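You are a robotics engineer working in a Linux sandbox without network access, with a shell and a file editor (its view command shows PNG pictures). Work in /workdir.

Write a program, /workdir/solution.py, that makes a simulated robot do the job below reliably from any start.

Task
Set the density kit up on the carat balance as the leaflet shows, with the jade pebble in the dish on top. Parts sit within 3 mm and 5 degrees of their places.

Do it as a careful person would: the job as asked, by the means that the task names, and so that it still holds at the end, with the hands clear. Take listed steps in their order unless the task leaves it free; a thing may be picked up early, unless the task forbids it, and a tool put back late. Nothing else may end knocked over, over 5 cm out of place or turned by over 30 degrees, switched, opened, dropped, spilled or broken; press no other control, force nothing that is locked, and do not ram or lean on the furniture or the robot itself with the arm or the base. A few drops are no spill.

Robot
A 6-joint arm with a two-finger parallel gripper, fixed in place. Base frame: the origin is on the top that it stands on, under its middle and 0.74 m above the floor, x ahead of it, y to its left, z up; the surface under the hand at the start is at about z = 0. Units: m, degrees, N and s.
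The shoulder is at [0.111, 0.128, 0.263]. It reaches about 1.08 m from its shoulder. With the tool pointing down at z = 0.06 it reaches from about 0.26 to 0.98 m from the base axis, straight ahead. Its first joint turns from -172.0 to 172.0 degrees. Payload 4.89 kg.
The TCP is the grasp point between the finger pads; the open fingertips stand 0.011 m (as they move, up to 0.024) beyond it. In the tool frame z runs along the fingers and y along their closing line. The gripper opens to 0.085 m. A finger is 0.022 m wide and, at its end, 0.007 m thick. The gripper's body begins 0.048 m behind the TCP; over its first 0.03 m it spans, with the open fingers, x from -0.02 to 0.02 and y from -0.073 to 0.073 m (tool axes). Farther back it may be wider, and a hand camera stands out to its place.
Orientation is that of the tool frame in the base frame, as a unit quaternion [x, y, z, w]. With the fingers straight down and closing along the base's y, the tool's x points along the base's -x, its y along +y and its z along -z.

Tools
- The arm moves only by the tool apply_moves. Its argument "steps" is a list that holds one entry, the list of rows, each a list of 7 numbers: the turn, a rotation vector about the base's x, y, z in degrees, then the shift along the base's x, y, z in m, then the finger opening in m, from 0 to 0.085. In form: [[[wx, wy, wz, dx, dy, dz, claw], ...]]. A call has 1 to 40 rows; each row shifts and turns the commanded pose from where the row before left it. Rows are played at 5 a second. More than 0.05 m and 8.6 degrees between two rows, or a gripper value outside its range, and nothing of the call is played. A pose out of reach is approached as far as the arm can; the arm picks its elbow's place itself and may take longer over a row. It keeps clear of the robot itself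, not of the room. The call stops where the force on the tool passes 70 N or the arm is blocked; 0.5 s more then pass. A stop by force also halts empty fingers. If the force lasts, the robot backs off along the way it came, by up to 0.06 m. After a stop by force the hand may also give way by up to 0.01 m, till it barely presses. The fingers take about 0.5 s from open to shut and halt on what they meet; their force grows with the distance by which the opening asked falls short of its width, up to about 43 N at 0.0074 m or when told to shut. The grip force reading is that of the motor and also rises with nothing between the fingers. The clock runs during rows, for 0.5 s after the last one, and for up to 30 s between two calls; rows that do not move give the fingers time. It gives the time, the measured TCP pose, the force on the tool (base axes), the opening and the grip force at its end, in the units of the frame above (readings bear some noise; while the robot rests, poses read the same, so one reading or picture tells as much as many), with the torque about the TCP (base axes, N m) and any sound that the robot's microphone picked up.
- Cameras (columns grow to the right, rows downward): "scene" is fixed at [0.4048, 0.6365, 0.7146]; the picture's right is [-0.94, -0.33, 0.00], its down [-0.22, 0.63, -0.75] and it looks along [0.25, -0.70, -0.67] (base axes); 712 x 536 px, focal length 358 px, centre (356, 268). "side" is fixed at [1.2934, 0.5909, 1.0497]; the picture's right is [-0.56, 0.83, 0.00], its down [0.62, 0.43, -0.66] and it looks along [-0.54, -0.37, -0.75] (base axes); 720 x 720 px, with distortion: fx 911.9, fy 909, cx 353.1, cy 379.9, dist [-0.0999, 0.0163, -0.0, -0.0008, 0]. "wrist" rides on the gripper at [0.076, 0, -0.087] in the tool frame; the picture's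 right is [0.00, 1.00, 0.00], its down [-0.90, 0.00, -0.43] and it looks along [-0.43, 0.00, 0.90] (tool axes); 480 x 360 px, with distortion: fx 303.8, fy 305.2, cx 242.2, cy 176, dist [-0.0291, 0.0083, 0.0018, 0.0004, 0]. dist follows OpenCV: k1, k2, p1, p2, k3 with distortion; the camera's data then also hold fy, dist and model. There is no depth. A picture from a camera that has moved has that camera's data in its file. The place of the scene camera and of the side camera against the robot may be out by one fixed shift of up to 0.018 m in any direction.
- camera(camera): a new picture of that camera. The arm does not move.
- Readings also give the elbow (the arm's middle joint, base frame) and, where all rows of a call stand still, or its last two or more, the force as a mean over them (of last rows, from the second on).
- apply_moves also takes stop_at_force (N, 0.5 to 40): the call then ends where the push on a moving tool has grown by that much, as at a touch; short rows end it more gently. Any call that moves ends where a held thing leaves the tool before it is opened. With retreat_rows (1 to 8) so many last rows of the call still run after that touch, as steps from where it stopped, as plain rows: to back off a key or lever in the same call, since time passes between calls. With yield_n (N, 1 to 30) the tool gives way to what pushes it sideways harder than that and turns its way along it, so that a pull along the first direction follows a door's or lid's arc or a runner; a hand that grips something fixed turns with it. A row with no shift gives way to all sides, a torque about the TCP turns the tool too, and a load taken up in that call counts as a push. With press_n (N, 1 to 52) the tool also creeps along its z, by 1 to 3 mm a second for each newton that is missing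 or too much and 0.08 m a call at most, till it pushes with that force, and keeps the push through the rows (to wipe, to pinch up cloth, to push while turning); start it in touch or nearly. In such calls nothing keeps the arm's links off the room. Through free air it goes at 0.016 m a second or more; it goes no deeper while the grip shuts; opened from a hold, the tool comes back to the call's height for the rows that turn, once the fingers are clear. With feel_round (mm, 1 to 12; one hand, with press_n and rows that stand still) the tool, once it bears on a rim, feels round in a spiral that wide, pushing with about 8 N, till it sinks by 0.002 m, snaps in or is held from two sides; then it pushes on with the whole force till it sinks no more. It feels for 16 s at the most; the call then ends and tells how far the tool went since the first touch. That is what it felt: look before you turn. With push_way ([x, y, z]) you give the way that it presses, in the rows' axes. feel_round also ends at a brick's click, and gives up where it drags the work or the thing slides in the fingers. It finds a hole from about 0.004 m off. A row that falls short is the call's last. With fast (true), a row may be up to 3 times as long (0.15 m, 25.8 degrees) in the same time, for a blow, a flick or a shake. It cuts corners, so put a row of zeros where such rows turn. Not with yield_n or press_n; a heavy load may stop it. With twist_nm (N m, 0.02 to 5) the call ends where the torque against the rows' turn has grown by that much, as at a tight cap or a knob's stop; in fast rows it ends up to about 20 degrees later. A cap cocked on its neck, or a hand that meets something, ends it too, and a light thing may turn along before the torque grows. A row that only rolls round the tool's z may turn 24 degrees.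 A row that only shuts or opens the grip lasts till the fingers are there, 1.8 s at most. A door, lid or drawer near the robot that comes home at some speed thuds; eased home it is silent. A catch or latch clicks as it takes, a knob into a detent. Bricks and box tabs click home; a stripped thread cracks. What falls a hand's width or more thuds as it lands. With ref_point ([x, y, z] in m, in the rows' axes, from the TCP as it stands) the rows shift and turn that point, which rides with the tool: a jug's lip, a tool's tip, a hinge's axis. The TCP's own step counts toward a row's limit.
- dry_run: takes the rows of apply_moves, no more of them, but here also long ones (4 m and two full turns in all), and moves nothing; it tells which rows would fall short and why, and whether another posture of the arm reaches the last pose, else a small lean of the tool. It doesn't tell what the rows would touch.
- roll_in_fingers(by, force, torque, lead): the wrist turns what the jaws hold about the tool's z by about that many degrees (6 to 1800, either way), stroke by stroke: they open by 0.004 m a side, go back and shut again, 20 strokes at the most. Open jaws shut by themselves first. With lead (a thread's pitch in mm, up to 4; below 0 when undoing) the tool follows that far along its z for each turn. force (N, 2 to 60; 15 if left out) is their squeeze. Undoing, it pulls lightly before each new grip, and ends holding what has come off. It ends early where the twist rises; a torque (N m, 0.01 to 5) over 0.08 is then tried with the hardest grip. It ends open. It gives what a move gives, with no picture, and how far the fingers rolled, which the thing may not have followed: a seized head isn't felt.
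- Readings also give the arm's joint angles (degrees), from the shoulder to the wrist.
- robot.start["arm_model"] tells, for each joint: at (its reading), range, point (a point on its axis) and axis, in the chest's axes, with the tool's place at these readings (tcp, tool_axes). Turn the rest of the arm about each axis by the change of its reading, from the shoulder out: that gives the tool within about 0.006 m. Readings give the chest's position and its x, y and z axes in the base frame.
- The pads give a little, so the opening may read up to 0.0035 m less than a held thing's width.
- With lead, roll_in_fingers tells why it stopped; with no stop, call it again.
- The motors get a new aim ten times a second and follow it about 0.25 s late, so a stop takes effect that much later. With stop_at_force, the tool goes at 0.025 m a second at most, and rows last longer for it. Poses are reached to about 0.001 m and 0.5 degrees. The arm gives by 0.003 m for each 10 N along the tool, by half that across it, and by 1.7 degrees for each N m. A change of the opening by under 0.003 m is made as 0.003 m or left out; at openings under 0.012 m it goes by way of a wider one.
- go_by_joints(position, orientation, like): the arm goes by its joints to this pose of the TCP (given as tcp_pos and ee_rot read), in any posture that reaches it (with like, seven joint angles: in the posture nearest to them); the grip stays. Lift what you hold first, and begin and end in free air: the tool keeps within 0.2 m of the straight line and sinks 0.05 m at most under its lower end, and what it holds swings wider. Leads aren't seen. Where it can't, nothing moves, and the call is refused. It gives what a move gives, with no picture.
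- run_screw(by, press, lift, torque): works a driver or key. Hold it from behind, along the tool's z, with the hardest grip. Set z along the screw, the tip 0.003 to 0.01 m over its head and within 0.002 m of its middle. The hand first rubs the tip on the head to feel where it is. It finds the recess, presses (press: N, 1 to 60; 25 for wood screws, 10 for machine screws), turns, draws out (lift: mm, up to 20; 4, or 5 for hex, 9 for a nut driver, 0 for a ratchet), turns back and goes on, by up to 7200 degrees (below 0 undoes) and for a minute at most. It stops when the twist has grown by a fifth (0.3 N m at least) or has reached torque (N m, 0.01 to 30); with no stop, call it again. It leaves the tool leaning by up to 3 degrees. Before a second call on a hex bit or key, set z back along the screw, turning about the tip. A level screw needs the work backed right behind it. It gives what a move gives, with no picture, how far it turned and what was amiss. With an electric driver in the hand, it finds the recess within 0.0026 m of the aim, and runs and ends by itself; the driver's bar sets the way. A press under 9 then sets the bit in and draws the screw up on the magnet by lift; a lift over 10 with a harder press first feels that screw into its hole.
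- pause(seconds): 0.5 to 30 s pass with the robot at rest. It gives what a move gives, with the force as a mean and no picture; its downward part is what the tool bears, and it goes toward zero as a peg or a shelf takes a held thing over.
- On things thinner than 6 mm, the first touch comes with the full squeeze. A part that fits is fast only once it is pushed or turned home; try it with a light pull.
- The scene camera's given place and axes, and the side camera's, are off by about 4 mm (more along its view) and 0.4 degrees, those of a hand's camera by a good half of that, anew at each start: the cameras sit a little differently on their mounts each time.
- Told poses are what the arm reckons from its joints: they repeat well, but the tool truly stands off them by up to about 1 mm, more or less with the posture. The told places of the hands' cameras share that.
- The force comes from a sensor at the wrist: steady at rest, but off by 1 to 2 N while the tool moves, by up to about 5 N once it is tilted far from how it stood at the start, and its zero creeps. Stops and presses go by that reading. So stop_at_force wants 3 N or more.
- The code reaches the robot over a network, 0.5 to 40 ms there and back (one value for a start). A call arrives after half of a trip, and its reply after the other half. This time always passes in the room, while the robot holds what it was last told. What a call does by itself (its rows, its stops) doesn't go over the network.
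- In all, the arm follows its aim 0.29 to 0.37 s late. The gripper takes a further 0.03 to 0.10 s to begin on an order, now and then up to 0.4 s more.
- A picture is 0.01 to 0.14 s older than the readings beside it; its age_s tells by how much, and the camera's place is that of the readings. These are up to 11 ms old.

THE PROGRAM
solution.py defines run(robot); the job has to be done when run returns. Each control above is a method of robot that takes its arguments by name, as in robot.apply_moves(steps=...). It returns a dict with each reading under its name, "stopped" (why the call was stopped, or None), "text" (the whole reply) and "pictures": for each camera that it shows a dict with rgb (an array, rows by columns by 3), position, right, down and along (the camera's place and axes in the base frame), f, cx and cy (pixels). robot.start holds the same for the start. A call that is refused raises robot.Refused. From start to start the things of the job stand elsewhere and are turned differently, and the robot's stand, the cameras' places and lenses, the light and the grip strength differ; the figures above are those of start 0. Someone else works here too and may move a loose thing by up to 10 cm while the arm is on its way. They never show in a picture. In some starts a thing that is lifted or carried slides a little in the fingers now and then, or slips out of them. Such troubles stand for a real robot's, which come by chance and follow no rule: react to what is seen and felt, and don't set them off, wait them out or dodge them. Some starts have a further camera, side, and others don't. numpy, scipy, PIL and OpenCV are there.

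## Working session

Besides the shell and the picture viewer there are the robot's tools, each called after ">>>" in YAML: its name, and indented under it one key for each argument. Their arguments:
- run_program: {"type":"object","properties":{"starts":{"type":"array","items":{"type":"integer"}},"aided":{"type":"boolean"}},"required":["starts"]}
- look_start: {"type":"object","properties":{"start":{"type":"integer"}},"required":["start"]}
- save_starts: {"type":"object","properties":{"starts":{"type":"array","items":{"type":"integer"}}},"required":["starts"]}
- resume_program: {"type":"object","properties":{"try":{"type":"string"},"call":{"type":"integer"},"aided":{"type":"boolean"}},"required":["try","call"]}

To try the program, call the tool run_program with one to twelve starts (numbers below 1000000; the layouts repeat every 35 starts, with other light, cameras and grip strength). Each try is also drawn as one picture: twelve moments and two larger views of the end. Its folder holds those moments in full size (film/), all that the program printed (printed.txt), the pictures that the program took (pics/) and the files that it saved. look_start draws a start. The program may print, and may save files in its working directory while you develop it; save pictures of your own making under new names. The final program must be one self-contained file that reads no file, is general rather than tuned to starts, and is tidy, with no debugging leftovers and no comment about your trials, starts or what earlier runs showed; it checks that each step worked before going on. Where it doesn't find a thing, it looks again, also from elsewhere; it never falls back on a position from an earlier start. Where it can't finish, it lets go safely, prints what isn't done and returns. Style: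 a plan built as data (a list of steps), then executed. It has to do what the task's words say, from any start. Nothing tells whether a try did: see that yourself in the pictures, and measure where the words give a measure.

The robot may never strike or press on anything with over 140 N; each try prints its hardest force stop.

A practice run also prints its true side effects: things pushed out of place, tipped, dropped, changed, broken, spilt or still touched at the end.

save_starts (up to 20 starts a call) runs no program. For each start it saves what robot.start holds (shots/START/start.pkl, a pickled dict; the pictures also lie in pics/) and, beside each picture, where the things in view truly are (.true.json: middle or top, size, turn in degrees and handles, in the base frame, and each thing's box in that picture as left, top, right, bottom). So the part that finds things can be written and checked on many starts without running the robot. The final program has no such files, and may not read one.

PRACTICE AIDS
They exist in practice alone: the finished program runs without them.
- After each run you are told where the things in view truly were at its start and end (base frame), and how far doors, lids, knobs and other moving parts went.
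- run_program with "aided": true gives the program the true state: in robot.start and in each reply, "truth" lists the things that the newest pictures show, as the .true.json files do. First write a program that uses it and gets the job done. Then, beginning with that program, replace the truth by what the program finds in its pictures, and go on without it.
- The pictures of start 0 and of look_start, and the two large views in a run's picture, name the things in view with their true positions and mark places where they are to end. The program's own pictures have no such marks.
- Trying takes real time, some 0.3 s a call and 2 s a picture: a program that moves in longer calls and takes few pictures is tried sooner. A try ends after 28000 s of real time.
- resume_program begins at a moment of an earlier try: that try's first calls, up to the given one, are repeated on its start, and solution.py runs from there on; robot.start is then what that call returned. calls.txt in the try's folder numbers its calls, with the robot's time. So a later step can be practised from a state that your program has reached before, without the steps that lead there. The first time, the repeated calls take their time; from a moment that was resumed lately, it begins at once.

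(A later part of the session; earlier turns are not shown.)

```bash
cd /workdir && cat src/c_arm.py src/d_vision.py
```

```text
# ---------------------------------------------------------------- the arm and the hand

OPEN = 0.085
STAND = [box((-0.13, 0.151), (-0.217, 0.135), (0.068, 0.098)), rod(0, 0, (0, 0.07), 0.115),
         rod(-0.079, -0.172, (0.1, 1.5), 0.03), rod(0.06, 0, (0.1, 0.34), 0.07)]


def fingertip(opening):
    """How far the fingertips stand beyond the TCP at this opening."""
    return np.sqrt(0.057 ** 2 - (opening / 2 - 0.005) ** 2) - 0.0322


def hand_balls(opening):
    """Balls (x, y, z, radius) that cover the fingers, the gripper and its camera, in the tool frame."""
    half, tip = opening / 2, fingertip(opening)
    knuckle = np.array([half + 0.007, tip - 0.043])
    elbow = np.array([half + 0.024, tip - 0.05])
    crank = np.array([np.interp(opening, [0, 0.02, 0.058, OPEN], [0.054, 0.058, 0.065, 0.067]),
                      np.interp(opening, [0, 0.02, 0.058, OPEN], [-0.066, -0.072, -0.083, -0.092])])
    side = [(x, half + 0.0035, tip - back, 0.0035) for x in (-0.008, 0, 0.008) for back in (0.003, 0.009)]
    side += [(x, half + 0.007, tip - back, 0.007) for x in (-0.005, 0.005) for back in (0.014, 0.024, 0.034)]
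    for share in np.linspace(0, 1, 6):
        side += [(x, *(knuckle + share * ((0.0127, -0.083) - knuckle)), 0.008) for x in (-0.012, 0, 0.012)]
    for share in np.linspace(0, 1, 5):
        side += [(x, *(elbow + share * (crank - elbow)), 0.008) for x in (-0.008, 0.008)]
    side += [(0, 0.01, -0.069, 0.021), (0, 0.023, -0.087, 0.022), (0.012, 0.01, -0.095, 0.022),
             (-0.012, 0.01, -0.095, 0.022)]
    side += [(-0.048, 0.009, z, 0.012) for z in (-0.093, -0.105, -0.118)]
    middle = [(0, 0, z, 0.041) for z in np.arange(-0.125, -0.25, -0.024)]
    middle += [(0.083, 0, -0.102, 0.027), (0.05, 0, -0.125, 0.014), (-0.042, 0, -0.185, 0.01)]
    return np.array(side + [(x, -y, z, r) for x, y, z, r in side] + middle)


class Arm:
    """Closed-form kinematics of the six-joint arm, elbow up, with sizes from the robot's own model."""

    def __init__(self, start):
        model = start['arm_model']
        point = np.array(model['point']) + start['chest position']
        axis = np.array(model['axis'])
        self.hub = point[0]
        self.limits = np.array(model['range'])[[0, 1, 3, 4, 5, 6]] * DEG
        self.limits += np.array([4, 4, 0, 6, 0, 6])[:, None] * DEG * (1, -1)
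        self.limits[2] = 12 * DEG, self.limits[2, 1] - 4 * DEG
        self.limits[4] = 20 * DEG, 160 * DEG
        self.offset = (point[5] - self.hub) @ axis[1]
        self.upper = np.linalg.norm(np.cross(point[3] - point[1], axis[1]))
        self.fore = np.linalg.norm(np.cross(point[4] - point[3], axis[1]))
        self.neck = (point[5] - point[6]) @ axis[5]
        self.tool = (np.array(model['tcp']) + start['chest position'] - point[5]) @ axis[6]

    def wrist(self, T):
        return T[..., :3, 3] - self.tool * T[..., :3, 2]

    def solve(self, Ts):
        """For a stack of tool poses: joint angles, whether each is in range, and balls along the links."""
        x, z = Ts[:, :3, 0], Ts[:, :3, 2]
        wrist = self.wrist(Ts) - self.hub
        radius = np.hypot(wrist[:, 0], wrist[:, 1])
        swing = wrap(np.arctan2(wrist[:, 1], wrist[:, 0]) - np.arcsin(np.clip(self.offset / radius, -1, 1)))
        ahead = np.c_[np.cos(swing), np.sin(swing), 0 * swing]
        left = np.cross(UP, ahead)
        back = unit(np.cross(left, z))
        neck = wrist + self.neck * back
        out, up = (neck * ahead).sum(1), neck[:, 2]
        cosine = (out ** 2 + up ** 2 - self.upper ** 2 - self.fore ** 2) / (2 * self.upper * self.fore)
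        bend = np.arccos(np.clip(cosine, -1, 1))
        lean = np.arctan2(out, up) - np.arctan2(self.fore * np.sin(bend), self.upper + self.fore * np.cos(bend))
        pitch = np.arctan2(back[:, 2], -(back * ahead).sum(1))
        roll = np.arctan2((np.cross(back, x) * z).sum(1), (back * x).sum(1))
        joints = np.c_[swing, lean, bend, lean + bend - pitch, np.arccos(np.clip((left * z).sum(1), -1, 1)), roll]
        fine = ((joints > self.limits[:, 0]) & (joints < self.limits[:, 1])).all(1) & (radius > self.offset + 0.03)
        elbow = self.upper * (np.sin(lean)[:, None] * ahead + np.cos(lean)[:, None] * UP)
        hinge = neck - self.offset * left
        links = [(elbow + s * (hinge - elbow), 0.05) for s in np.linspace(0, 1, 9)]
        links += [(hinge + s * left, 0.048) for s in (-0.02, 0.04, 0.09, 0.13)]
        links += [(neck + s * back, 0.046) for s in (0.02, -0.035, -0.07)] + [(wrist - 0.02 * z, 0.046)]
        links += [(s * elbow + self.offset * left, 0.065) for s in (0.4, 0.6, 0.8, 1.0)]
        balls = np.stack([np.c_[p + self.hub, np.full(len(Ts), r)] for p, r in links], 1)
        shoulder = np.stack([s * elbow + self.offset * left + self.hub for s in (0, 0.15, 0.3, 0.45, 0.6)], 1)
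        return joints, fine, balls, shoulder

    def clearance(self, Ts, balls, solids):
        """The least gap at each tool pose between the arm with these tool balls and the solids; -1 out of reach."""
        Ts = np.asarray(Ts)
        _, fine, links, shoulder = self.solve(Ts)
        gaps = np.full(len(Ts), -1.0)
        for part in np.array_split(np.flatnonzero(fine), 1 + len(Ts) // 40):
            if not len(part):
                continue
            tool = np.einsum('nij,bj->nbi', Ts[part, :3, :3], balls[:, :3]) + Ts[part, None, :3, 3]
            centres = np.concatenate([tool, links[part, :, :3]], 1)
            radii = np.r_[balls[:, 3], links[0, :, 3] + 0.005]
            gap = (solids.distance(centres.reshape(-1, 3)).reshape(len(part), -1) - radii).min(1)
            own = np.linalg.norm(tool[:, :, None] - shoulder[part, None], axis=3).min(2) - balls[:, 3] - 0.075
            gaps[part] = np.minimum(gap, own.min(1))
        return gaps

    def _polar(self, T):
        """A tool pose as the wrist's radius, bearing and height, the tool's heading, and its lean."""
        wrist = self.wrist(T) - self.hub
        joints = self.solve(T[None])[0][0]
        axis = np.cross(-UP, T[:3, 2])
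        lean = unit(axis) * np.arccos(np.clip(-T[2, 2], -1, 1))
        heading = yaw_of(pose(turn=-lean) @ T @ TOOL_DOWN)
        heading = joints[0] - joints[5] + wrap(heading - joints[0] + joints[5])
        bearing = joints[0] + wrap(np.arctan2(wrist[1], wrist[0]) - joints[0])
        return np.r_[np.hypot(*wrist[:2]), bearing, wrist[2], heading, flat(yaw=-heading)[:3, :3] @ lean]

    def _from_polar(self, state):
        radius, bearing, height, heading = state[:4]
        T = flat(yaw=heading) @ pose(turn=state[4:]) @ TOOL_DOWN
        T[:3, 3] = self.hub + (radius * np.cos(bearing), radius * np.sin(bearing), height) + self.tool * T[:3, 2]
        return T

    def drawn_in(self, T, radius, rise):
        """The tool pose higher up and, on the same bearing, no farther out than this radius."""
        state = self._polar(T)
        state[0], state[2] = min(state[0], radius), state[2] + rise
        return self._from_polar(state)

    def route(self, A, B, height, inner=0.0):
        """Poses from A up to the wrist height given, round the base, and down to B."""
        a, b = self._polar(A), self._polar(B)
        corners = [a]
        for end in (a, b):
            corner = end.copy()
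            corner[2] = max(end[2], height - self.hub[2])
            longest = np.sqrt(max((self.upper + self.fore - 0.02) ** 2 - (corner[2] + 0.03) ** 2, 0.01)) + self.neck
            if corner[2] > end[2]:
                corner[0] = min(max(end[0], inner), longest)
            corners.append(corner)
        corners.append(b)
        path = [A]
        for one, two in zip(corners, corners[1:]):
            change = np.abs(two - one)
            count = int(np.ceil(max((change[0] + change[2] + change[1] * max(one[0], two[0])) / 0.02,
                                    (change[3] + change[4:].sum()) / (6 * DEG))))
            path += [self._from_polar(one + (two - one) * (i + 1) / count) for i in range(count)]
        return path


def line(A, B, step=0.008):
    """Poses along the straight way from A to B, both included."""
    count = int(np.ceil(max(np.linalg.norm(B[:3, 3] - A[:3, 3]) / step,
                            np.linalg.norm(rotvec(B[:3, :3] @ A[:3, :3].T)) / (4 * DEG), 1)))
    return [between(A, B, i / count) for i in range(count + 1)]


def timed(path, speed):
    """The path resampled to one pose a row, easing in and out; speed is in metres a row."""
    steps = [max(np.linalg.norm(B[:3, 3] - A[:3, 3]) / speed,
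                 np.linalg.norm(rotvec(B[:3, :3] @ A[:3, :3].T)) / (8 * DEG), 1e-6) for A, B in zip(path, path[1:])]
    along = np.r_[0, np.cumsum(steps)]
    count = int(np.ceil(along[-1])) + 3
    pace = np.minimum(np.minimum(np.arange(count) + 1, count - np.arange(count)), 3.0)
    index = np.interp(along[-1] * np.cumsum(pace) / pace.sum(), along, np.arange(len(path)))
    whole = np.minimum(index.astype(int), len(path) - 2)
    return [between(path[i], path[i + 1], at - i) for i, at in zip(whole, index)]


# ---------------------------------------------------------------- seeing

_SIN, _COS = np.sin(25.5 * DEG), np.cos(25.5 * DEG)
MOUNT = np.array([[0, -_COS, -_SIN, 0.0757], [1, 0, 0, 0], [0, -_SIN, _COS, -0.087], [0, 0, 0, 1]])
RESTING = np.array([0.02, 0.02, 0.4 * MM, 0.1 * DEG, 0.1 * DEG, 0.3])
LOOSE = np.array([0.02, 0.02, 0.02, 0.15, 0.15, 0.3])


class View:
    """A picture with the pose of its camera. One of the hand camera rides on the tool pose by the mount."""

    def __init__(self, picture, tool=None, mount=None, opening=None):
        self.rgb = np.asarray(picture['rgb'])[..., :3]
        self.focal = np.array([picture['f'], picture.get('fy', picture['f'])], float)
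        self.centre = np.array([picture['cx'], picture['cy']], float)
        self.dist = np.array(picture.get('dist', np.zeros(5)), float)
        self.size = np.array(self.rgb.shape[1::-1])
        self.light = cv2.GaussianBlur((self.rgb.astype(np.float32) / 255) ** 2.2, (0, 0), 0.7)
        self.tool, self.mount = (camera_pose(picture), np.eye(4)) if tool is None else (tool, mount)
        self.free = np.ones(self.rgb.shape[:2], np.uint8)
        if opening is not None:
            self._mask_fingers(opening)

    @property
    def camera(self):
        return self.tool @ self.mount

    @property
    def eye(self):
        return self.camera[:3, 3]

    def _mask_fingers(self, opening):
        half, tip = opening / 2, fingertip(opening)
        blocks = [(span(0.0115), (half - 0.0005, half + 0.008), (tip - 0.04, tip + 0.0005)),
                  (span(0.009), (half, half + 0.0145), (tip - 0.04, tip - 0.005)),
                  (span(0.02), (half - 0.002, half + 0.032), (tip - 0.055, tip - 0.035))]
        for (x, y, z), side in itertools.product(blocks, (1, -1)):
            corners = np.array(list(itertools.product(x, y, z))) * (1, side, 1)
            pixels = self.project(carry(self.tool, corners))[0]
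            cv2.fillConvexPoly(self.free, cv2.convexHull(np.round(pixels).astype(np.int32)), 0)
        self.free = cv2.erode(self.free, np.ones((9, 9), np.uint8))

    def tint(self, colour):
        """Per pixel, from 0 to 1, how near its hue comes to this one: (red - green, blue - green) over the sum."""
        red, green, blue = np.moveaxis(cv2.GaussianBlur(self.rgb.astype(np.float32), (0, 0), 0.8), 2, 0)
        total = red + green + blue + 30
        off = ((red - green) / total - colour[0]) ** 2 + ((blue - green) / total - colour[1]) ** 2
        return np.exp(-(off / (0.45 * np.hypot(*colour)) ** 2) ** 2).astype(np.float32)

    def cover(self, balls):
        """Masks what lies behind these balls."""
        rays = self.rays(np.stack(np.meshgrid(*(np.arange(0, n, 4) + 1.5 for n in self.size)), -1))
        toward = balls[:, :3] - self.eye
        clear = (rays @ toward.T < np.sqrt(np.maximum((toward ** 2).sum(1) - balls[:, 3] ** 2, 0))).all(1)
        clear = clear.reshape(-1, len(range(0, self.size[0], 4))).astype(np.uint8)
        self.free &= cv2.resize(clear, tuple(self.size.tolist()), interpolation=cv2.INTER_NEAREST)

    def project(self, points):
        """Pixels of the points, and the points in the camera's frame."""
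        local = carry(inverse(self.camera), points)
        x, y = np.moveaxis(np.clip(local[..., :2] / np.maximum(local[..., 2:], 1e-3), -2, 2), -1, 0)
        k1, k2, p1, p2 = self.dist[:4]
        r = x * x + y * y
        grow = 1 + k1 * r + k2 * r * r
        bent = np.stack([x * grow + 2 * p1 * x * y + p2 * (r + 2 * x * x),
                         y * grow + p1 * (r + 2 * y * y) + 2 * p2 * x * y], -1)
        return bent * self.focal + self.centre, local

    def shows(self, pixels, local, border=4):
        inside = ((pixels > border) & (pixels < self.size - 1 - border)).all(-1) & (local[..., 2] > 0.03)
        at = np.clip(np.round(pixels).astype(int), 0, self.size - 1)
        return inside & (self.free[at[..., 1], at[..., 0]] > 0)

    def rays(self, pixels):
        K = np.array([[self.focal[0], 0, self.centre[0]], [0, self.focal[1], self.centre[1]], [0, 0, 1]])
        plain = cv2.undistortPoints(np.asarray(pixels, float).reshape(-1, 1, 2), K, self.dist)[:, 0]
        return unit(np.c_[plain, np.ones(len(plain))]) @ self.camera[:3, :3].T

    def onto(self, pixels, height):
        """Where the pixels' rays meet the level plane at this height."""
        rays = self.rays(pixels)
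        return self.eye + rays * ((height - self.eye[2]) / np.minimum(rays[:, 2], -1e-3))[:, None]


def camera_pose(picture):
    T = np.eye(4)
    T[:3, :3] = Rotation.from_matrix(np.array([picture['right'], picture['down'], picture['along']]).T).as_matrix()
    T[:3, 3] = picture['position']
    return T


def sample(image, pixels):
    pixels = pixels.astype(np.float32)
    return cv2.remap(image, pixels[..., 0], pixels[..., 1], cv2.INTER_LINEAR, borderMode=cv2.BORDER_REPLICATE)


def unhidden(shape, T, view, others):
    """Which of the model's edge points lie in the picture with nothing in front of them."""
    eye = carry(inverse(T), view.eye)
    points = shape.outline(eye)[0]
    index = np.flatnonzero(view.shows(*view.project(carry(T, points))))
    index = index[~shape.opaque.hide(eye, points[index])]
    return index if others is None else index[~others.hide(view.eye, carry(T, points[index]), shrink=0)]


def project_edges(shape, T, view, index):
    """For these edge points, unless seen end-on: their place, pixel, place before the camera and image normal."""
    points, tangents = shape.outline(carry(inverse(T), view.eye))
    points, tangents = carry(T, points[index]), tangents[index] @ T[:3, :3].T
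    pixels, local = view.project(points)
    along = view.project(points + MM * tangents)[0] - pixels
    keep = np.linalg.norm(along, axis=1) * local[:, 2] > 0.25 * MM * view.focal[0]
    return points[keep], pixels[keep], local[keep], unit(along[keep]) @ [[0, 1], [-1, 0]]


def nearest_edges(view, pixels, normals, reach):
    """For each pixel the offset along its normal to the likeliest picture edge, and that edge's strength.

    With a long reach, the shift that suits most pixels decides between edges that run side by side.
    """
    steps = np.arange(-np.ceil(reach) - 1.5, np.ceil(reach) + 1.6, 0.5)
    across = pixels[:, None] + steps[None, :, None] * normals[:, None]
    along = (normals @ [[0, 1], [-1, 0]])[:, None]
    profile = sum(sample(view.light, across + side * along) for side in (-1.2, 0, 1.2)) / 3
    profile /= (profile.mean(1, keepdims=True) + 0.01) ** 0.7
    slope = np.linalg.norm(profile[:, 2:] - profile[:, :-2], axis=2)
    before, middle, after = slope[:, :-2], slope[:, 1:-1], slope[:, 2:]
    steps, rows = steps[2:-2], np.arange(len(pixels))
    strength = np.where((middle >= before) & (middle > after), middle ** 2 / (middle ** 2 + 0.035 ** 2), 0)
    worth, expected, width = strength * middle ** 0.25, np.zeros((len(pixels), 1)), 0.6 * reach
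    if reach > 2:
        shifts = np.array([s for s in itertools.product(np.arange(-reach, reach + 1), repeat=2) if np.hypot(*s) <= reach])
        wide = ndimage.gaussian_filter1d(worth, 1.6, axis=1)
        votes = wide[rows[:, None], np.round((normals @ shifts.T - steps[0]) * 2).astype(int)].sum(0)
        expected = normals @ shifts[np.argmax(votes * (1 - 0.15 * (shifts ** 2).sum(1) / reach ** 2))][:, None]
        width = 0.8 + 0.2 * reach
    best = np.argmax(worth * np.exp(-0.5 * ((steps - expected) / width) ** 2), 1)
    bend = np.minimum(before[rows, best] - 2 * middle[rows, best] + after[rows, best], -1e-9)
    nudge = np.clip(0.5 * (before[rows, best] - after[rows, best]) / bend, -0.5, 0.5)
    return steps[best] + 0.5 * nudge, strength[rows, best]


@dataclass
class Fit:
    pose: np.ndarray
    support: float
    seen: float
    spread: np.ndarray = None
    tinted: float = 1.0

    @property
    def merit(self):
        """The share of the edges that the pictures bear out, held down where little is seen or the colour is wrong."""
        return (self.support * self.seen + 0.15) / (self.seen + 0.6) * min(1.0, self.tinted + 0.4)


def fit(shape, T, views, slack=RESTING, reaches=(6, 4, 3, 2, 1.5, 1.5), others=None, mount=None):
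    """Moves the model from pose T onto the edges of the views.

    slack is how far each of the six freedoms (base axes) is expected to be off.
    With mount, that hand-camera mount is corrected in place along the way.
    """
    slack = np.r_[slack, [0.003] * 3 + [0.5 * DEG] * 3] if mount is not None else np.asarray(slack, float)
    moved = np.zeros(len(slack))
    for stage, reach in enumerate(reaches):
        if stage % 3 == 0:
            shown = [unhidden(shape, T, view, others) for view in views]
        rows, offsets, strengths = [np.zeros((0, len(slack)))], [np.zeros(0)], [np.zeros(0)]
        for view, index in zip(views, shown):
            points, pixels, local, normals = project_edges(shape, T, view, index)
            if not len(points):
                continue
            offset, strength = nearest_edges(view, pixels, normals, reach)
            pull = normals * view.focal / local[:, 2:]
            pull = np.c_[pull, -(pull * local[:, :2]).sum(1) / local[:, 2]]
            push = pull @ view.camera[:3, :3].T
            row = [push, np.cross(points - T[:3, 3], push)]
            if mount is not None:
                row += [-pull, -np.cross(local, pull)]
            rows.append(np.hstack(row))
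            offsets.append(offset)
            strengths.append(strength)
        J, offset, strength = np.vstack(rows), np.concatenate(offsets), np.concatenate(strengths)
        step = np.zeros(len(slack))
        for _ in range(4):
            weight = strength / (1 + ((offset - J @ step) / (0.4 * reach)) ** 2) ** 2
            H = (J.T * weight) @ J + np.diag(slack ** -2.0)
            step = np.linalg.solve(H, J.T @ (weight * offset) - moved / slack ** 2)
        moved += step
        position = T[:3, 3] + step[:3]
        T = pose(turn=step[3:6]) @ T
        T[:3, 3] = position
        if mount is not None:
            mount[:] = mount @ pose(step[6:9], step[9:])
    support = (strength * np.exp(-0.5 * (offset - J @ step) ** 2 / 0.8 ** 2)).sum() / max(len(offset), 1)
    return Fit(T, support, len(offset) / len(shape.edges), np.sqrt(np.diag(np.linalg.inv(H)))[:6], tinted(shape, T, views, others))


def tinted(shape, T, views, others):
    """The share of the model's skin that has its colour in the views."""
    if shape.colour is None:
        return 1.0
    points, values = carry(T, shape.skin), [0.5]
    for view in views:
        pixels, local = view.project(points)
        shown = view.shows(pixels, local) & ~(others is not None and others.hide(view.eye, points, shrink=0))
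        if shown.any():
            values += list(sample(view.tint(shape.colour), pixels[None, shown])[0])
    return np.mean(values)


def fit_blob(shape, T, views, slack=RESTING, others=None):
    """Places a small rounded thing by the patches of its colour; its x axis comes to lie along its length."""
    middle = carry(T, shape.skin[0])
    normal, right = np.diag((0.001 / np.maximum(slack[:3], 0.001)) ** 2), np.zeros(3)
    spreads, matches = [], []
    for view in views:
        pixel, local = view.project(middle[None])
        if not view.shows(pixel, local, border=12)[0] or (others is not None and others.hide(view.eye, middle[None])[0]):
            continue
        radius = shape.solids[0][1][0] * view.focal[0] / local[0, 2]
        mask = cv2.morphologyEx((view.tint(shape.colour) > 0.1).astype(np.uint8), cv2.MORPH_CLOSE, np.ones((3, 3)))
        outlines = [c for c in cv2.findContours(mask, cv2.RETR_EXTERNAL, cv2.CHAIN_APPROX_NONE)[0]
                    if 0.25 < cv2.contourArea(c) / (PI * radius ** 2) < 2 and np.linalg.norm(c.mean((0, 1)) - pixel) < 2 * radius]
        matches.append(bool(outlines))
        if outlines:
            hull = cv2.convexHull(np.vstack(outlines))[:, 0]
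            moments = cv2.moments((view.onto(hull, middle[2])[:, :2] - middle[:2]).astype(np.float32) / MM)
            spot = middle + np.array([moments['m10'], moments['m01'], 0]) / moments['m00'] * MM
            ray = unit(spot - view.eye)
            across = np.eye(3) - np.outer(ray, ray)
            normal, right = normal + across, right + across @ (spot - middle)
            spread = np.array([[moments['mu20'], moments['mu11']], [moments['mu11'], moments['mu02']]]) / moments['m00']
            spreads.append(spread * MM ** 2 - np.outer(ray[:2], ray[:2]) * (shape.skin[0, 2] / ray[2]) ** 2 / 4)
    if not spreads:
        return Fit(T, 0.0, len(matches))
    length = np.linalg.eigh(np.mean(spreads, 0))[1][:, 1]
    place = middle + np.linalg.solve(normal, right) - shape.skin[0]
    return Fit(flat(*place, np.arctan2(length[1], length[0])), np.mean(matches), len(matches) / 2)
```

```bash
cd /workdir && cat src/e_search.py src/f_rig.py src/g_plan.py
```

```text
class Sweep:
    """Searches a patch of the table for a shape, by how well its marks run along the edges of several views."""

    def __init__(self, views, origin, x, y, cell):
        self.views, self.origin, self.cell, self.layers = views, origin, cell, {}
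        self.grid = np.stack(np.meshgrid(np.arange(*x, cell), np.arange(*y, cell), [0.0]), -1)[:, :, 0]
        self.grain = []
        for view in views:
            tone = cv2.GaussianBlur(np.sqrt(view.rgb.astype(np.float32) / 255 + 0.02), (0, 0), 1.0)
            gy, gx = np.gradient(tone, axis=(0, 1))
            xx, yy, xy = (gx * gx).sum(2), (gy * gy).sum(2), (gx * gy).sum(2)
            grain = np.dstack([xx - yy, 2 * xy]) / (xx + yy + 0.012 ** 2)[..., None] * view.free[..., None]
            blur = 0.4 * cell * view.focal[0] / max(view.eye[2] / max(-view.camera[2, 2], 0.4), 0.1)
            self.grain.append(cv2.GaussianBlur(grain.astype(np.float32), (0, 0), max(blur, 0.5)))

    def _layer(self, level):
        """At this level, per cell, the form that tells how well a 3D tangent runs along the pictures' edges."""
        if level not in self.layers:
            points = carry(self.origin, self.grid + UP * level * self.cell)
            total = np.zeros((6, *points.shape[:2]), np.float32)
            seen = np.full(points.shape[:2], 0.7, np.float32)
            for view, grain in zip(self.views, self.grain):
                pixels, local = view.project(points)
                shown = view.shows(pixels, local)
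                c, s = np.moveaxis(sample(grain, pixels) * shown[..., None], -1, 0)
                right, down, along = (self.origin[:3, :3].T @ view.camera[:3, :3]).T
                ray = (local[..., :2] / np.maximum(local[..., 2:], 0.03)).astype(np.float32)
                a = [right[i] - ray[..., 0] * along[i] for i in range(3)]
                b = [down[i] - ray[..., 1] * along[i] for i in range(3)]
                for k, (i, j) in enumerate(zip(*np.triu_indices(3))):
                    total[k] -= (c * (a[i] * a[j] - b[i] * b[j]) + s * (a[i] * b[j] + b[i] * a[j])) * (1 if i == j else 2)
                seen += shown
            self.layers[level] = total / seen
        return self.layers[level]

    def _tint(self, level, colour):
        """At this level, per cell, how much the pictures show of the colour."""
        if (level, colour) not in self.layers:
            points = carry(self.origin, self.grid + UP * level * self.cell)
            total, seen = 0.0, 0.7
            for view in self.views:
                pixels, local = view.project(points)
                shown = view.shows(pixels, local)
                total, seen = total + shown * sample(view.tint(colour), pixels), seen + shown
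            self.layers[level, colour] = (total / seen).astype(np.float32)[None]
        return self.layers[level, colour]

    def best(self, shape, count, lie=np.eye(4), yaws=None, avoid=None):
        """The likeliest poses of the shape, lying as given, that stand clear of the solids to avoid."""
        points, tangents = carry(lie, np.vstack([shape.marks[:, :3], shape.skin])), shape.marks[:, 3:] @ lie[:3, :3].T
        if yaws is None:
            period = shape.period if tilt_of(lie) < 0.01 else 2 * PI
            yaws = np.arange(0, period + 1e-6, self.cell / np.hypot(*points[:, :2].T).max())
        rows, columns = self.grid.shape[:2]
        top, turn = np.full((rows, columns), -1.0, np.float32), np.zeros((rows, columns))
        for yaw in yaws:
            score = np.zeros((rows, columns), np.float32)
            cells = np.round(carry(flat(yaw=yaw), points) / self.cell).astype(int)
            for (dx, dy, level), t in itertools.zip_longest(cells, carry(flat(yaw=yaw), tangents)):
                if abs(dx) >= columns or abs(dy) >= rows:
                    continue
                into = score[max(-dy, 0):rows - max(dy, 0), max(-dx, 0):columns - max(dx, 0)]
                if t is None:
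                    layer, weights = self._tint(level, shape.colour), [0.6 * len(tangents) / len(shape.skin)]
                else:
                    layer, weights = self._layer(level), np.outer(t, t)[np.triu_indices(3)]
                for channel, weight in zip(layer, np.float32(weights)):
                    if abs(weight) > 0.05:
                        into += weight * channel[max(dy, 0):rows + min(dy, 0), max(dx, 0):columns + min(dx, 0)]
            turn[score > top] = yaw
            top = np.maximum(top, score)
        peaks = np.argwhere(top == ndimage.maximum_filter(top, 5))
        found = []
        for row, column in peaks[np.argsort(-top[tuple(peaks.T)])][:400]:
            T = self.origin @ flat(*self.grid[row, column], turn[row, column]) @ lie
            if avoid is None or avoid.distance(carry(T, shape.balls[:, :3])).min() > -0.003:
                found.append(T)
            if len(found) == count:
                break
        return found


def measure(name, T, views, slack=RESTING, others=None, **options):
    if name == PEBBLE:
        return fit_blob(SHAPES[name], T, views, slack, others)
    return fit(SHAPES[name], T, views, slack, others=others, **options)


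def grope(name, T, views, slack, others, xs, ys, zs, tips):
    """The best fit from many starts round T: shifted along the axes, and tipped about the y axis."""
    starts = [pose((x, y, z), (0, tip, 0)) @ T for x, y, z, tip in itertools.product(xs, ys, zs, tips)]
    rough = sorted((measure(name, start, views, slack, others, reaches=(8, 4, 2)) for start in starts), key=lambda f: -f.merit)
    return max((measure(name, found.pose, views, slack, others) for found in rough[:4]), key=lambda found: found.merit)


def search(name, sweep, others, avoid, yaws=None):
    """The best fit of the thing anywhere in the sweep: upright on the table if it is well seen so, else any way."""
    shape, fits = SHAPES[name], []
    for lie in shape.lies:
        guesses = sweep.best(shape, 4, lie, yaws, avoid)
        fits += [measure(name, T, sweep.views, RESTING, others) for T in guesses]
        if shape.lies[1:] and max((found.merit for found in fits), default=0) < 0.62:
            fits += [measure(name, T, sweep.views, LOOSE, others, reaches=(10, 8, 6, 4, 3, 2, 1.5)) for T in guesses]
            for found in fits[len(fits) - len(guesses):]:
                found.support -= 0.05
        if max((found.merit for found in fits), default=0) > 0.58:
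            break
    return max(fits, key=lambda found: found.merit, default=Fit(np.eye(4), 0.0, 0.0))


def balance_likeness(T, view):
    """How well brightness and blueness round pose T follow the balance: white case, dark panel, blue top round it."""
    panel = [(x, 0.0962 + 0.053 * share, 0.058 - 0.0284 * share, light, blue)
             for x, share, light, blue in [(x, 0.35, 0.6, -0.3) for x in np.linspace(-0.035, 0.035, 6)]
             + [(x, share, 0.15, 0.3) for x in np.linspace(-0.07, 0.07, 10) for share in (0.75, 0.9)]
             + [(x, 0.35, 0.45, 1.3) for x in (-0.07, -0.063, 0.063, 0.07)]]
    top = [(x, y, PLATE_TOP, 0.85, 0) for x in np.linspace(-0.07, 0.07, 5) for y in (-0.075, 0.072, 0.087)]
    top += [(x, y, PLATE_TOP, 0.85, 0) for x in (-0.07, 0.07) for y in (-0.04, 0, 0.04)]
    slots = [(x, y, 0.065, 0.35, 0) for x in (-0.02, 0, 0.02) for y in (-0.053, -0.041, 0.041, 0.053)]
    table = [(x, y, 0, 0.45, 1) for x in (-0.15, 0.15) for y in np.linspace(0, 0.16, 5)]
    table += [(x, 0.21, 0, 0.45, 1) for x in np.linspace(-0.09, 0.09, 5)]
    spots = np.array(panel + top + slots + table)
    pixels, local = view.project(carry(T, spots[:, :3]))
    shown = view.shows(pixels, local)
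    if shown.mean() < 0.6:
        return 0.0
    colour = sample(view.rgb, pixels[None, shown])[0].astype(float)
    seen = colour.mean(1), (colour[:, 2] - colour[:, 0]) / (colour.sum(1) + 60)
    return np.mean([np.nan_to_num(np.corrcoef(seen[k], spots[shown, 3 + k])[0, 1]) for k in (0, 1)])


def spot_balance(view):
    """Poses at which one far view may show the balance, with a score, the best first."""
    shape = SHAPES[BALANCE]
    guesses = Sweep([view], np.eye(4), (-1.0, 1.0), (-1.0, 1.0), 0.008).best(shape, 300)
    guesses += [T @ flat(yaw=PI) for T in guesses]
    guesses.sort(key=lambda T: -balance_likeness(T, view))
    fits = [fit(shape, T, [view], RESTING * (1, 1, 20, 1, 1, 1), (4, 3, 2, 2, 1.5)) for T in guesses[:12]]
    return sorted(((f.support * balance_likeness(f.pose, view), f.pose) for f in fits), key=lambda pair: -pair[0])


# ---------------------------------------------------------------- moving and looking

TABLE = box(span(2), span(2), (-0.1, 0))
TRAVEL, CARRY, NEAR, CREEP = 0.04, 0.025, 0.005, 0.0006


def told_pose(reply):
    return pose(reply['tcp_pos'], Rotation.from_quat(reply['ee_rot']).as_rotvec())


def apart(A, B):
    """The distance and the angle between two poses."""
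    return np.linalg.norm(A[:3, 3] - B[:3, 3]), np.linalg.norm(rotvec(A[:3, :3] @ B[:3, :3].T))


class Rig:
    """The robot, with what it knows of the things round it. Speeds are in metres a row."""

    def __init__(self, robot):
        self.robot, self.arm = robot, Arm(robot.start)
        self.tool, self.width, self.claw = told_pose(robot.start), robot.start['gripper_width'], OPEN
        self.told_mount = inverse(self.tool) @ camera_pose(robot.start['pictures']['wrist'])
        self.mount = self.told_mount.copy()
        self.room, self.unseen, self.places = [TABLE, *STAND], [], {}
        self.held, self.in_hand = None, np.eye(4)

    def things(self, without=(), opaque=False):
        return [solid for name, T in self.places.items() if name not in without
                for solid in placed(SHAPES[name].blockers if opaque else SHAPES[name].solids, T)]

    def obstacles(self, without=()):
        return Solids(self.room + self.unseen + self.things(without))

    def blockers(self, without=()):
        load = placed(SHAPES[self.held].blockers, self.tool @ self.in_hand) if self.held not in (None, *without) else []
        return Solids(STAND + load + self.things(without, opaque=True))

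    def balls(self):
        hand = hand_balls(np.clip(self.width, 0, OPEN))
        return np.vstack([hand, moved_balls(SHAPES[self.held].balls, self.in_hand)]) if self.held else hand

    def play(self, poses, rest=2, **options):
        """Sends one row a pose, then rows that stand still. True if nothing stopped them."""
        chain = [self.tool, *poses]
        rows = [[*rotvec(B[:3, :3] @ A[:3, :3].T) / DEG, *(B[:3, 3] - A[:3, 3]), self.claw] for A, B in zip(chain, chain[1:])]
        rows += [[0] * 6 + [self.claw]] * rest
        for part in np.array_split(np.array(rows, float), 1 + (len(rows) - 1) // 40):
            reply = self.robot.apply_moves(steps=[part.tolist()], **options)
            self.tool, self.width = told_pose(reply), reply['gripper_width']
            self.reply = reply
            if reply['stopped']:
                return False
        return True

    def follow(self, path, speed, **options):
        if not self.play(timed(path, speed), **options) or apart(self.tool, path[-1])[0] > 0.008:
            raise Trouble(f"the arm stopped short of its aim ({self.reply['stopped']})")

    def move(self, B, speed=NEAR, **options):
        self.follow(line(self.tool, B), speed, **options)

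    def grip(self, opening):
        self.claw = float(np.clip(opening, 0, OPEN))
        self.play([], rest=5)

    def way(self, A, B, balls, solids, margin=0.022):
        """The lowest path from A to B that keeps the margin from the solids, but for its two ends; else None."""
        ends = self.arm.clearance([A, B], balls, solids)
        lowest = min(self.arm.wrist(A)[2], self.arm.wrist(B)[2])
        for inner, height in itertools.product((0.0, 0.4), [None, *np.arange(lowest, 0.85, 0.02)]):
            path = line(A, B) if height is None else self.arm.route(A, B, height, inner)
            stack = np.array(path)
            wanted = np.minimum.reduce([np.full(len(path), margin)] + [
                gap - MM + 0.1 * np.linalg.norm(stack[:, :3, 3] - end[:3, 3], axis=1) for gap, end in zip(ends, (A, B))])
            roll = self.arm.solve(stack)[0][:, [0, 5]]
            if len(path) > 1 and np.abs(np.diff(roll, axis=0)).max() < 30 * DEG and all(
                    (self.arm.clearance(stack[first::4], balls, solids) >= wanted[first::4]).all()
                    for first in (2, 0, 1, 3) if first < len(path)):
                return path
        return None

    def go(self, B):
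        path = self.way(self.tool, B, self.balls(), self.obstacles())
        if path is None:
            raise Trouble('no free way was found for the arm')
        self.follow(path, CARRY if self.held else TRAVEL)

    def look(self):
        picture = self.robot.camera(camera='wrist')['pictures']['wrist']
        self.tool[:3, :3] = (camera_pose(picture) @ inverse(self.told_mount))[:3, :3]
        view = View(picture, self.tool.copy(), self.mount, np.clip(self.width, 0, OPEN))
        view.cover(np.c_[self.arm.solve(self.tool[None])[3][0], np.full(5, 0.075)])
        return view

    def look_round(self, points, distance, count, without=(), taken=()):
        """Views of the points from so many sides, clear of the things in between and unlike those taken."""
        points = np.atleast_2d(points)
        target = points.mean(0)
        gaze = self.mount[:3, :3] @ unit(np.array([0, -0.08, 1]))
        poses = []
        for yaw, pitch, far in itertools.product(np.arange(12) * 30 * DEG, (0, 15 * DEG, -15 * DEG), (1, 1.25, 1.6)):
            T = tool_pose((0, 0, 0), yaw, pitch)
            poses.append((shifted(T, target - T[:3, :3] @ (far * distance * gaze + self.mount[:3, 3])), far, pitch))
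        stack = np.array([T for T, _, _ in poses])
        eyes = (stack @ self.mount)[:, :3, 3]
        blockers, rolls = self.blockers(without), self.arm.solve(stack)[0][:, 5]
        merit = np.array([-3 * blockers.hide(eye, points).mean() - 1.5 * (far - 1) - 0.5 * abs(pitch)
                          for eye, (_, far, pitch) in zip(eyes, poses)])
        merit[self.arm.clearance(stack, self.balls(), self.obstacles()) < 0.02] = -np.inf
        views = []
        while len(views) < count and np.isfinite(merit).any():
            unlike = [np.linalg.norm(unit(eyes - target) - unit(view.eye - target), axis=1) for view in (*taken, *views)]
            turn = np.abs(rolls - self.arm.solve(self.tool[None])[0][0, 5])
            best = np.argmax(merit - 0.15 * turn + 2 * np.min([np.full(len(eyes), 0.6), *unlike], 0))
            merit[best] = -np.inf
            path = self.way(self.tool, stack[best], self.balls(), self.obstacles())
            if path is not None:
                self.follow(path, CARRY if self.held else TRAVEL)
                views.append(self.look())
        return views


# ---------------------------------------------------------------- the plan

@dataclass(frozen=True)
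class Site:
    """A place where a part can be gripped, in its own frame.

    across is the heading of the closing line, bite how far the fingertips pass the point.
    """
    point: tuple
    across: float
    width: float
    bite: float
    cost: float = 0.0


@dataclass(frozen=True)
class Step:
    """Puts a part onto another, with its origin at this height on the other's axis.

    entry is how far above its seat the part meets its pins, slots or rim, and meets at what height of its own.
    squeeze is how far the jaws are told to close beyond its width, drop from how high it is let go.
    """
    words: str
    part: str
    onto: str
    height: float
    entry: float
    sites: list
    meets: float = 0.0
    squeeze: float = 0.008
    drop: float = 0.0006


def all_round(height, width, bite, cost=lambda across: 0.0):
    return [Site((0, 0, height), across, width, bite, cost(across)) for across in np.arange(12) * PI / 12]


PLAN = [
    Step("the frame onto the pan's pins", FRAME, BALANCE, PAN_TOP, 0.013,
         [Site((s * 0.0538, 0, 0.112), 0, 0.0078, 0.014) for s in SIDES]
         + [Site((s * 0.0538, 0, 0.112), PI / 2, 0.0134, 0.014, 0.6) for s in SIDES]),
    Step('the bridge into the two slots', BRIDGE, BALANCE, PLATE_TOP, 0.006,
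         [Site((0, s * 0.035, 0.026), 0, 0.0576, 0.011) for s in SIDES]),
    Step("the cup into the bridge's ring", CUP, BRIDGE, DECK_TOP, 0.0055, all_round(0.057, 0.051, 0.013), squeeze=0.003),
    Step("the hanger onto the frame's pins", HANGER, FRAME, POST_TOP - BAR_UNDER, 0.014,
         [Site((x, 0, 0.093), PI / 2, 0.0176, 0.009, 20 * abs(x)) for x in (0, -0.02, 0.02)]
         + [Site((0, 0, 0.055), 0, 0.0055, 0.006, 1.0), Site((0, 0, 0.0042), 0, 0.032, 0.004, 1.0)], meets=BAR_UNDER),
    Step("the dish onto the hanger's pin", DISH, HANGER, BAR_TOP, 0.008, all_round(0.017, 0.0458, 0.009), squeeze=0.005),
    Step('the pebble into the dish', PEBBLE, DISH, DISH_FLOOR, 0.0,
         all_round(0.009, 0.024, 0.005, lambda across: abs(np.cos(across))), squeeze=0.012, drop=0.004),
]


@dataclass
class Grip:
    """The tool's pose on a part, in the part's frame, and the jaws' opening before and on it."""
    pose: np.ndarray
    width: float
    opening: float
    cost: float


def grips_on(step, T):
    """The grips that the part's sites offer as it stands or lies at pose T."""
    for site, side, pitch, room in itertools.product(step.sites, (0, PI), np.arange(-60, 61, 15) * DEG, (0.026, 0.012)):
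        closing = T[:3, :3] @ (np.cos(site.across + side), np.sin(site.across + side), 0)
        if abs(closing[2]) > 0.2:
            continue
        heading = np.arctan2(closing[1], closing[0]) - PI / 2
        tool = flat(*carry(T, site.point), heading) @ pose(turn=(np.arcsin(closing[2]), 0, 0)) @ tool_pose((0, 0, 0), 0, pitch)
        toward_corner = max(0.011 - site.bite, 0) * np.clip(pitch / (30 * DEG), -1, 1)
        tool = tool @ pose((toward_corner, 0, site.bite - fingertip(site.width)))
        yield Grip(inverse(T) @ tool, site.width, min(site.width + room, OPEN), site.cost + (0.4 if room < 0.02 else 0))
```

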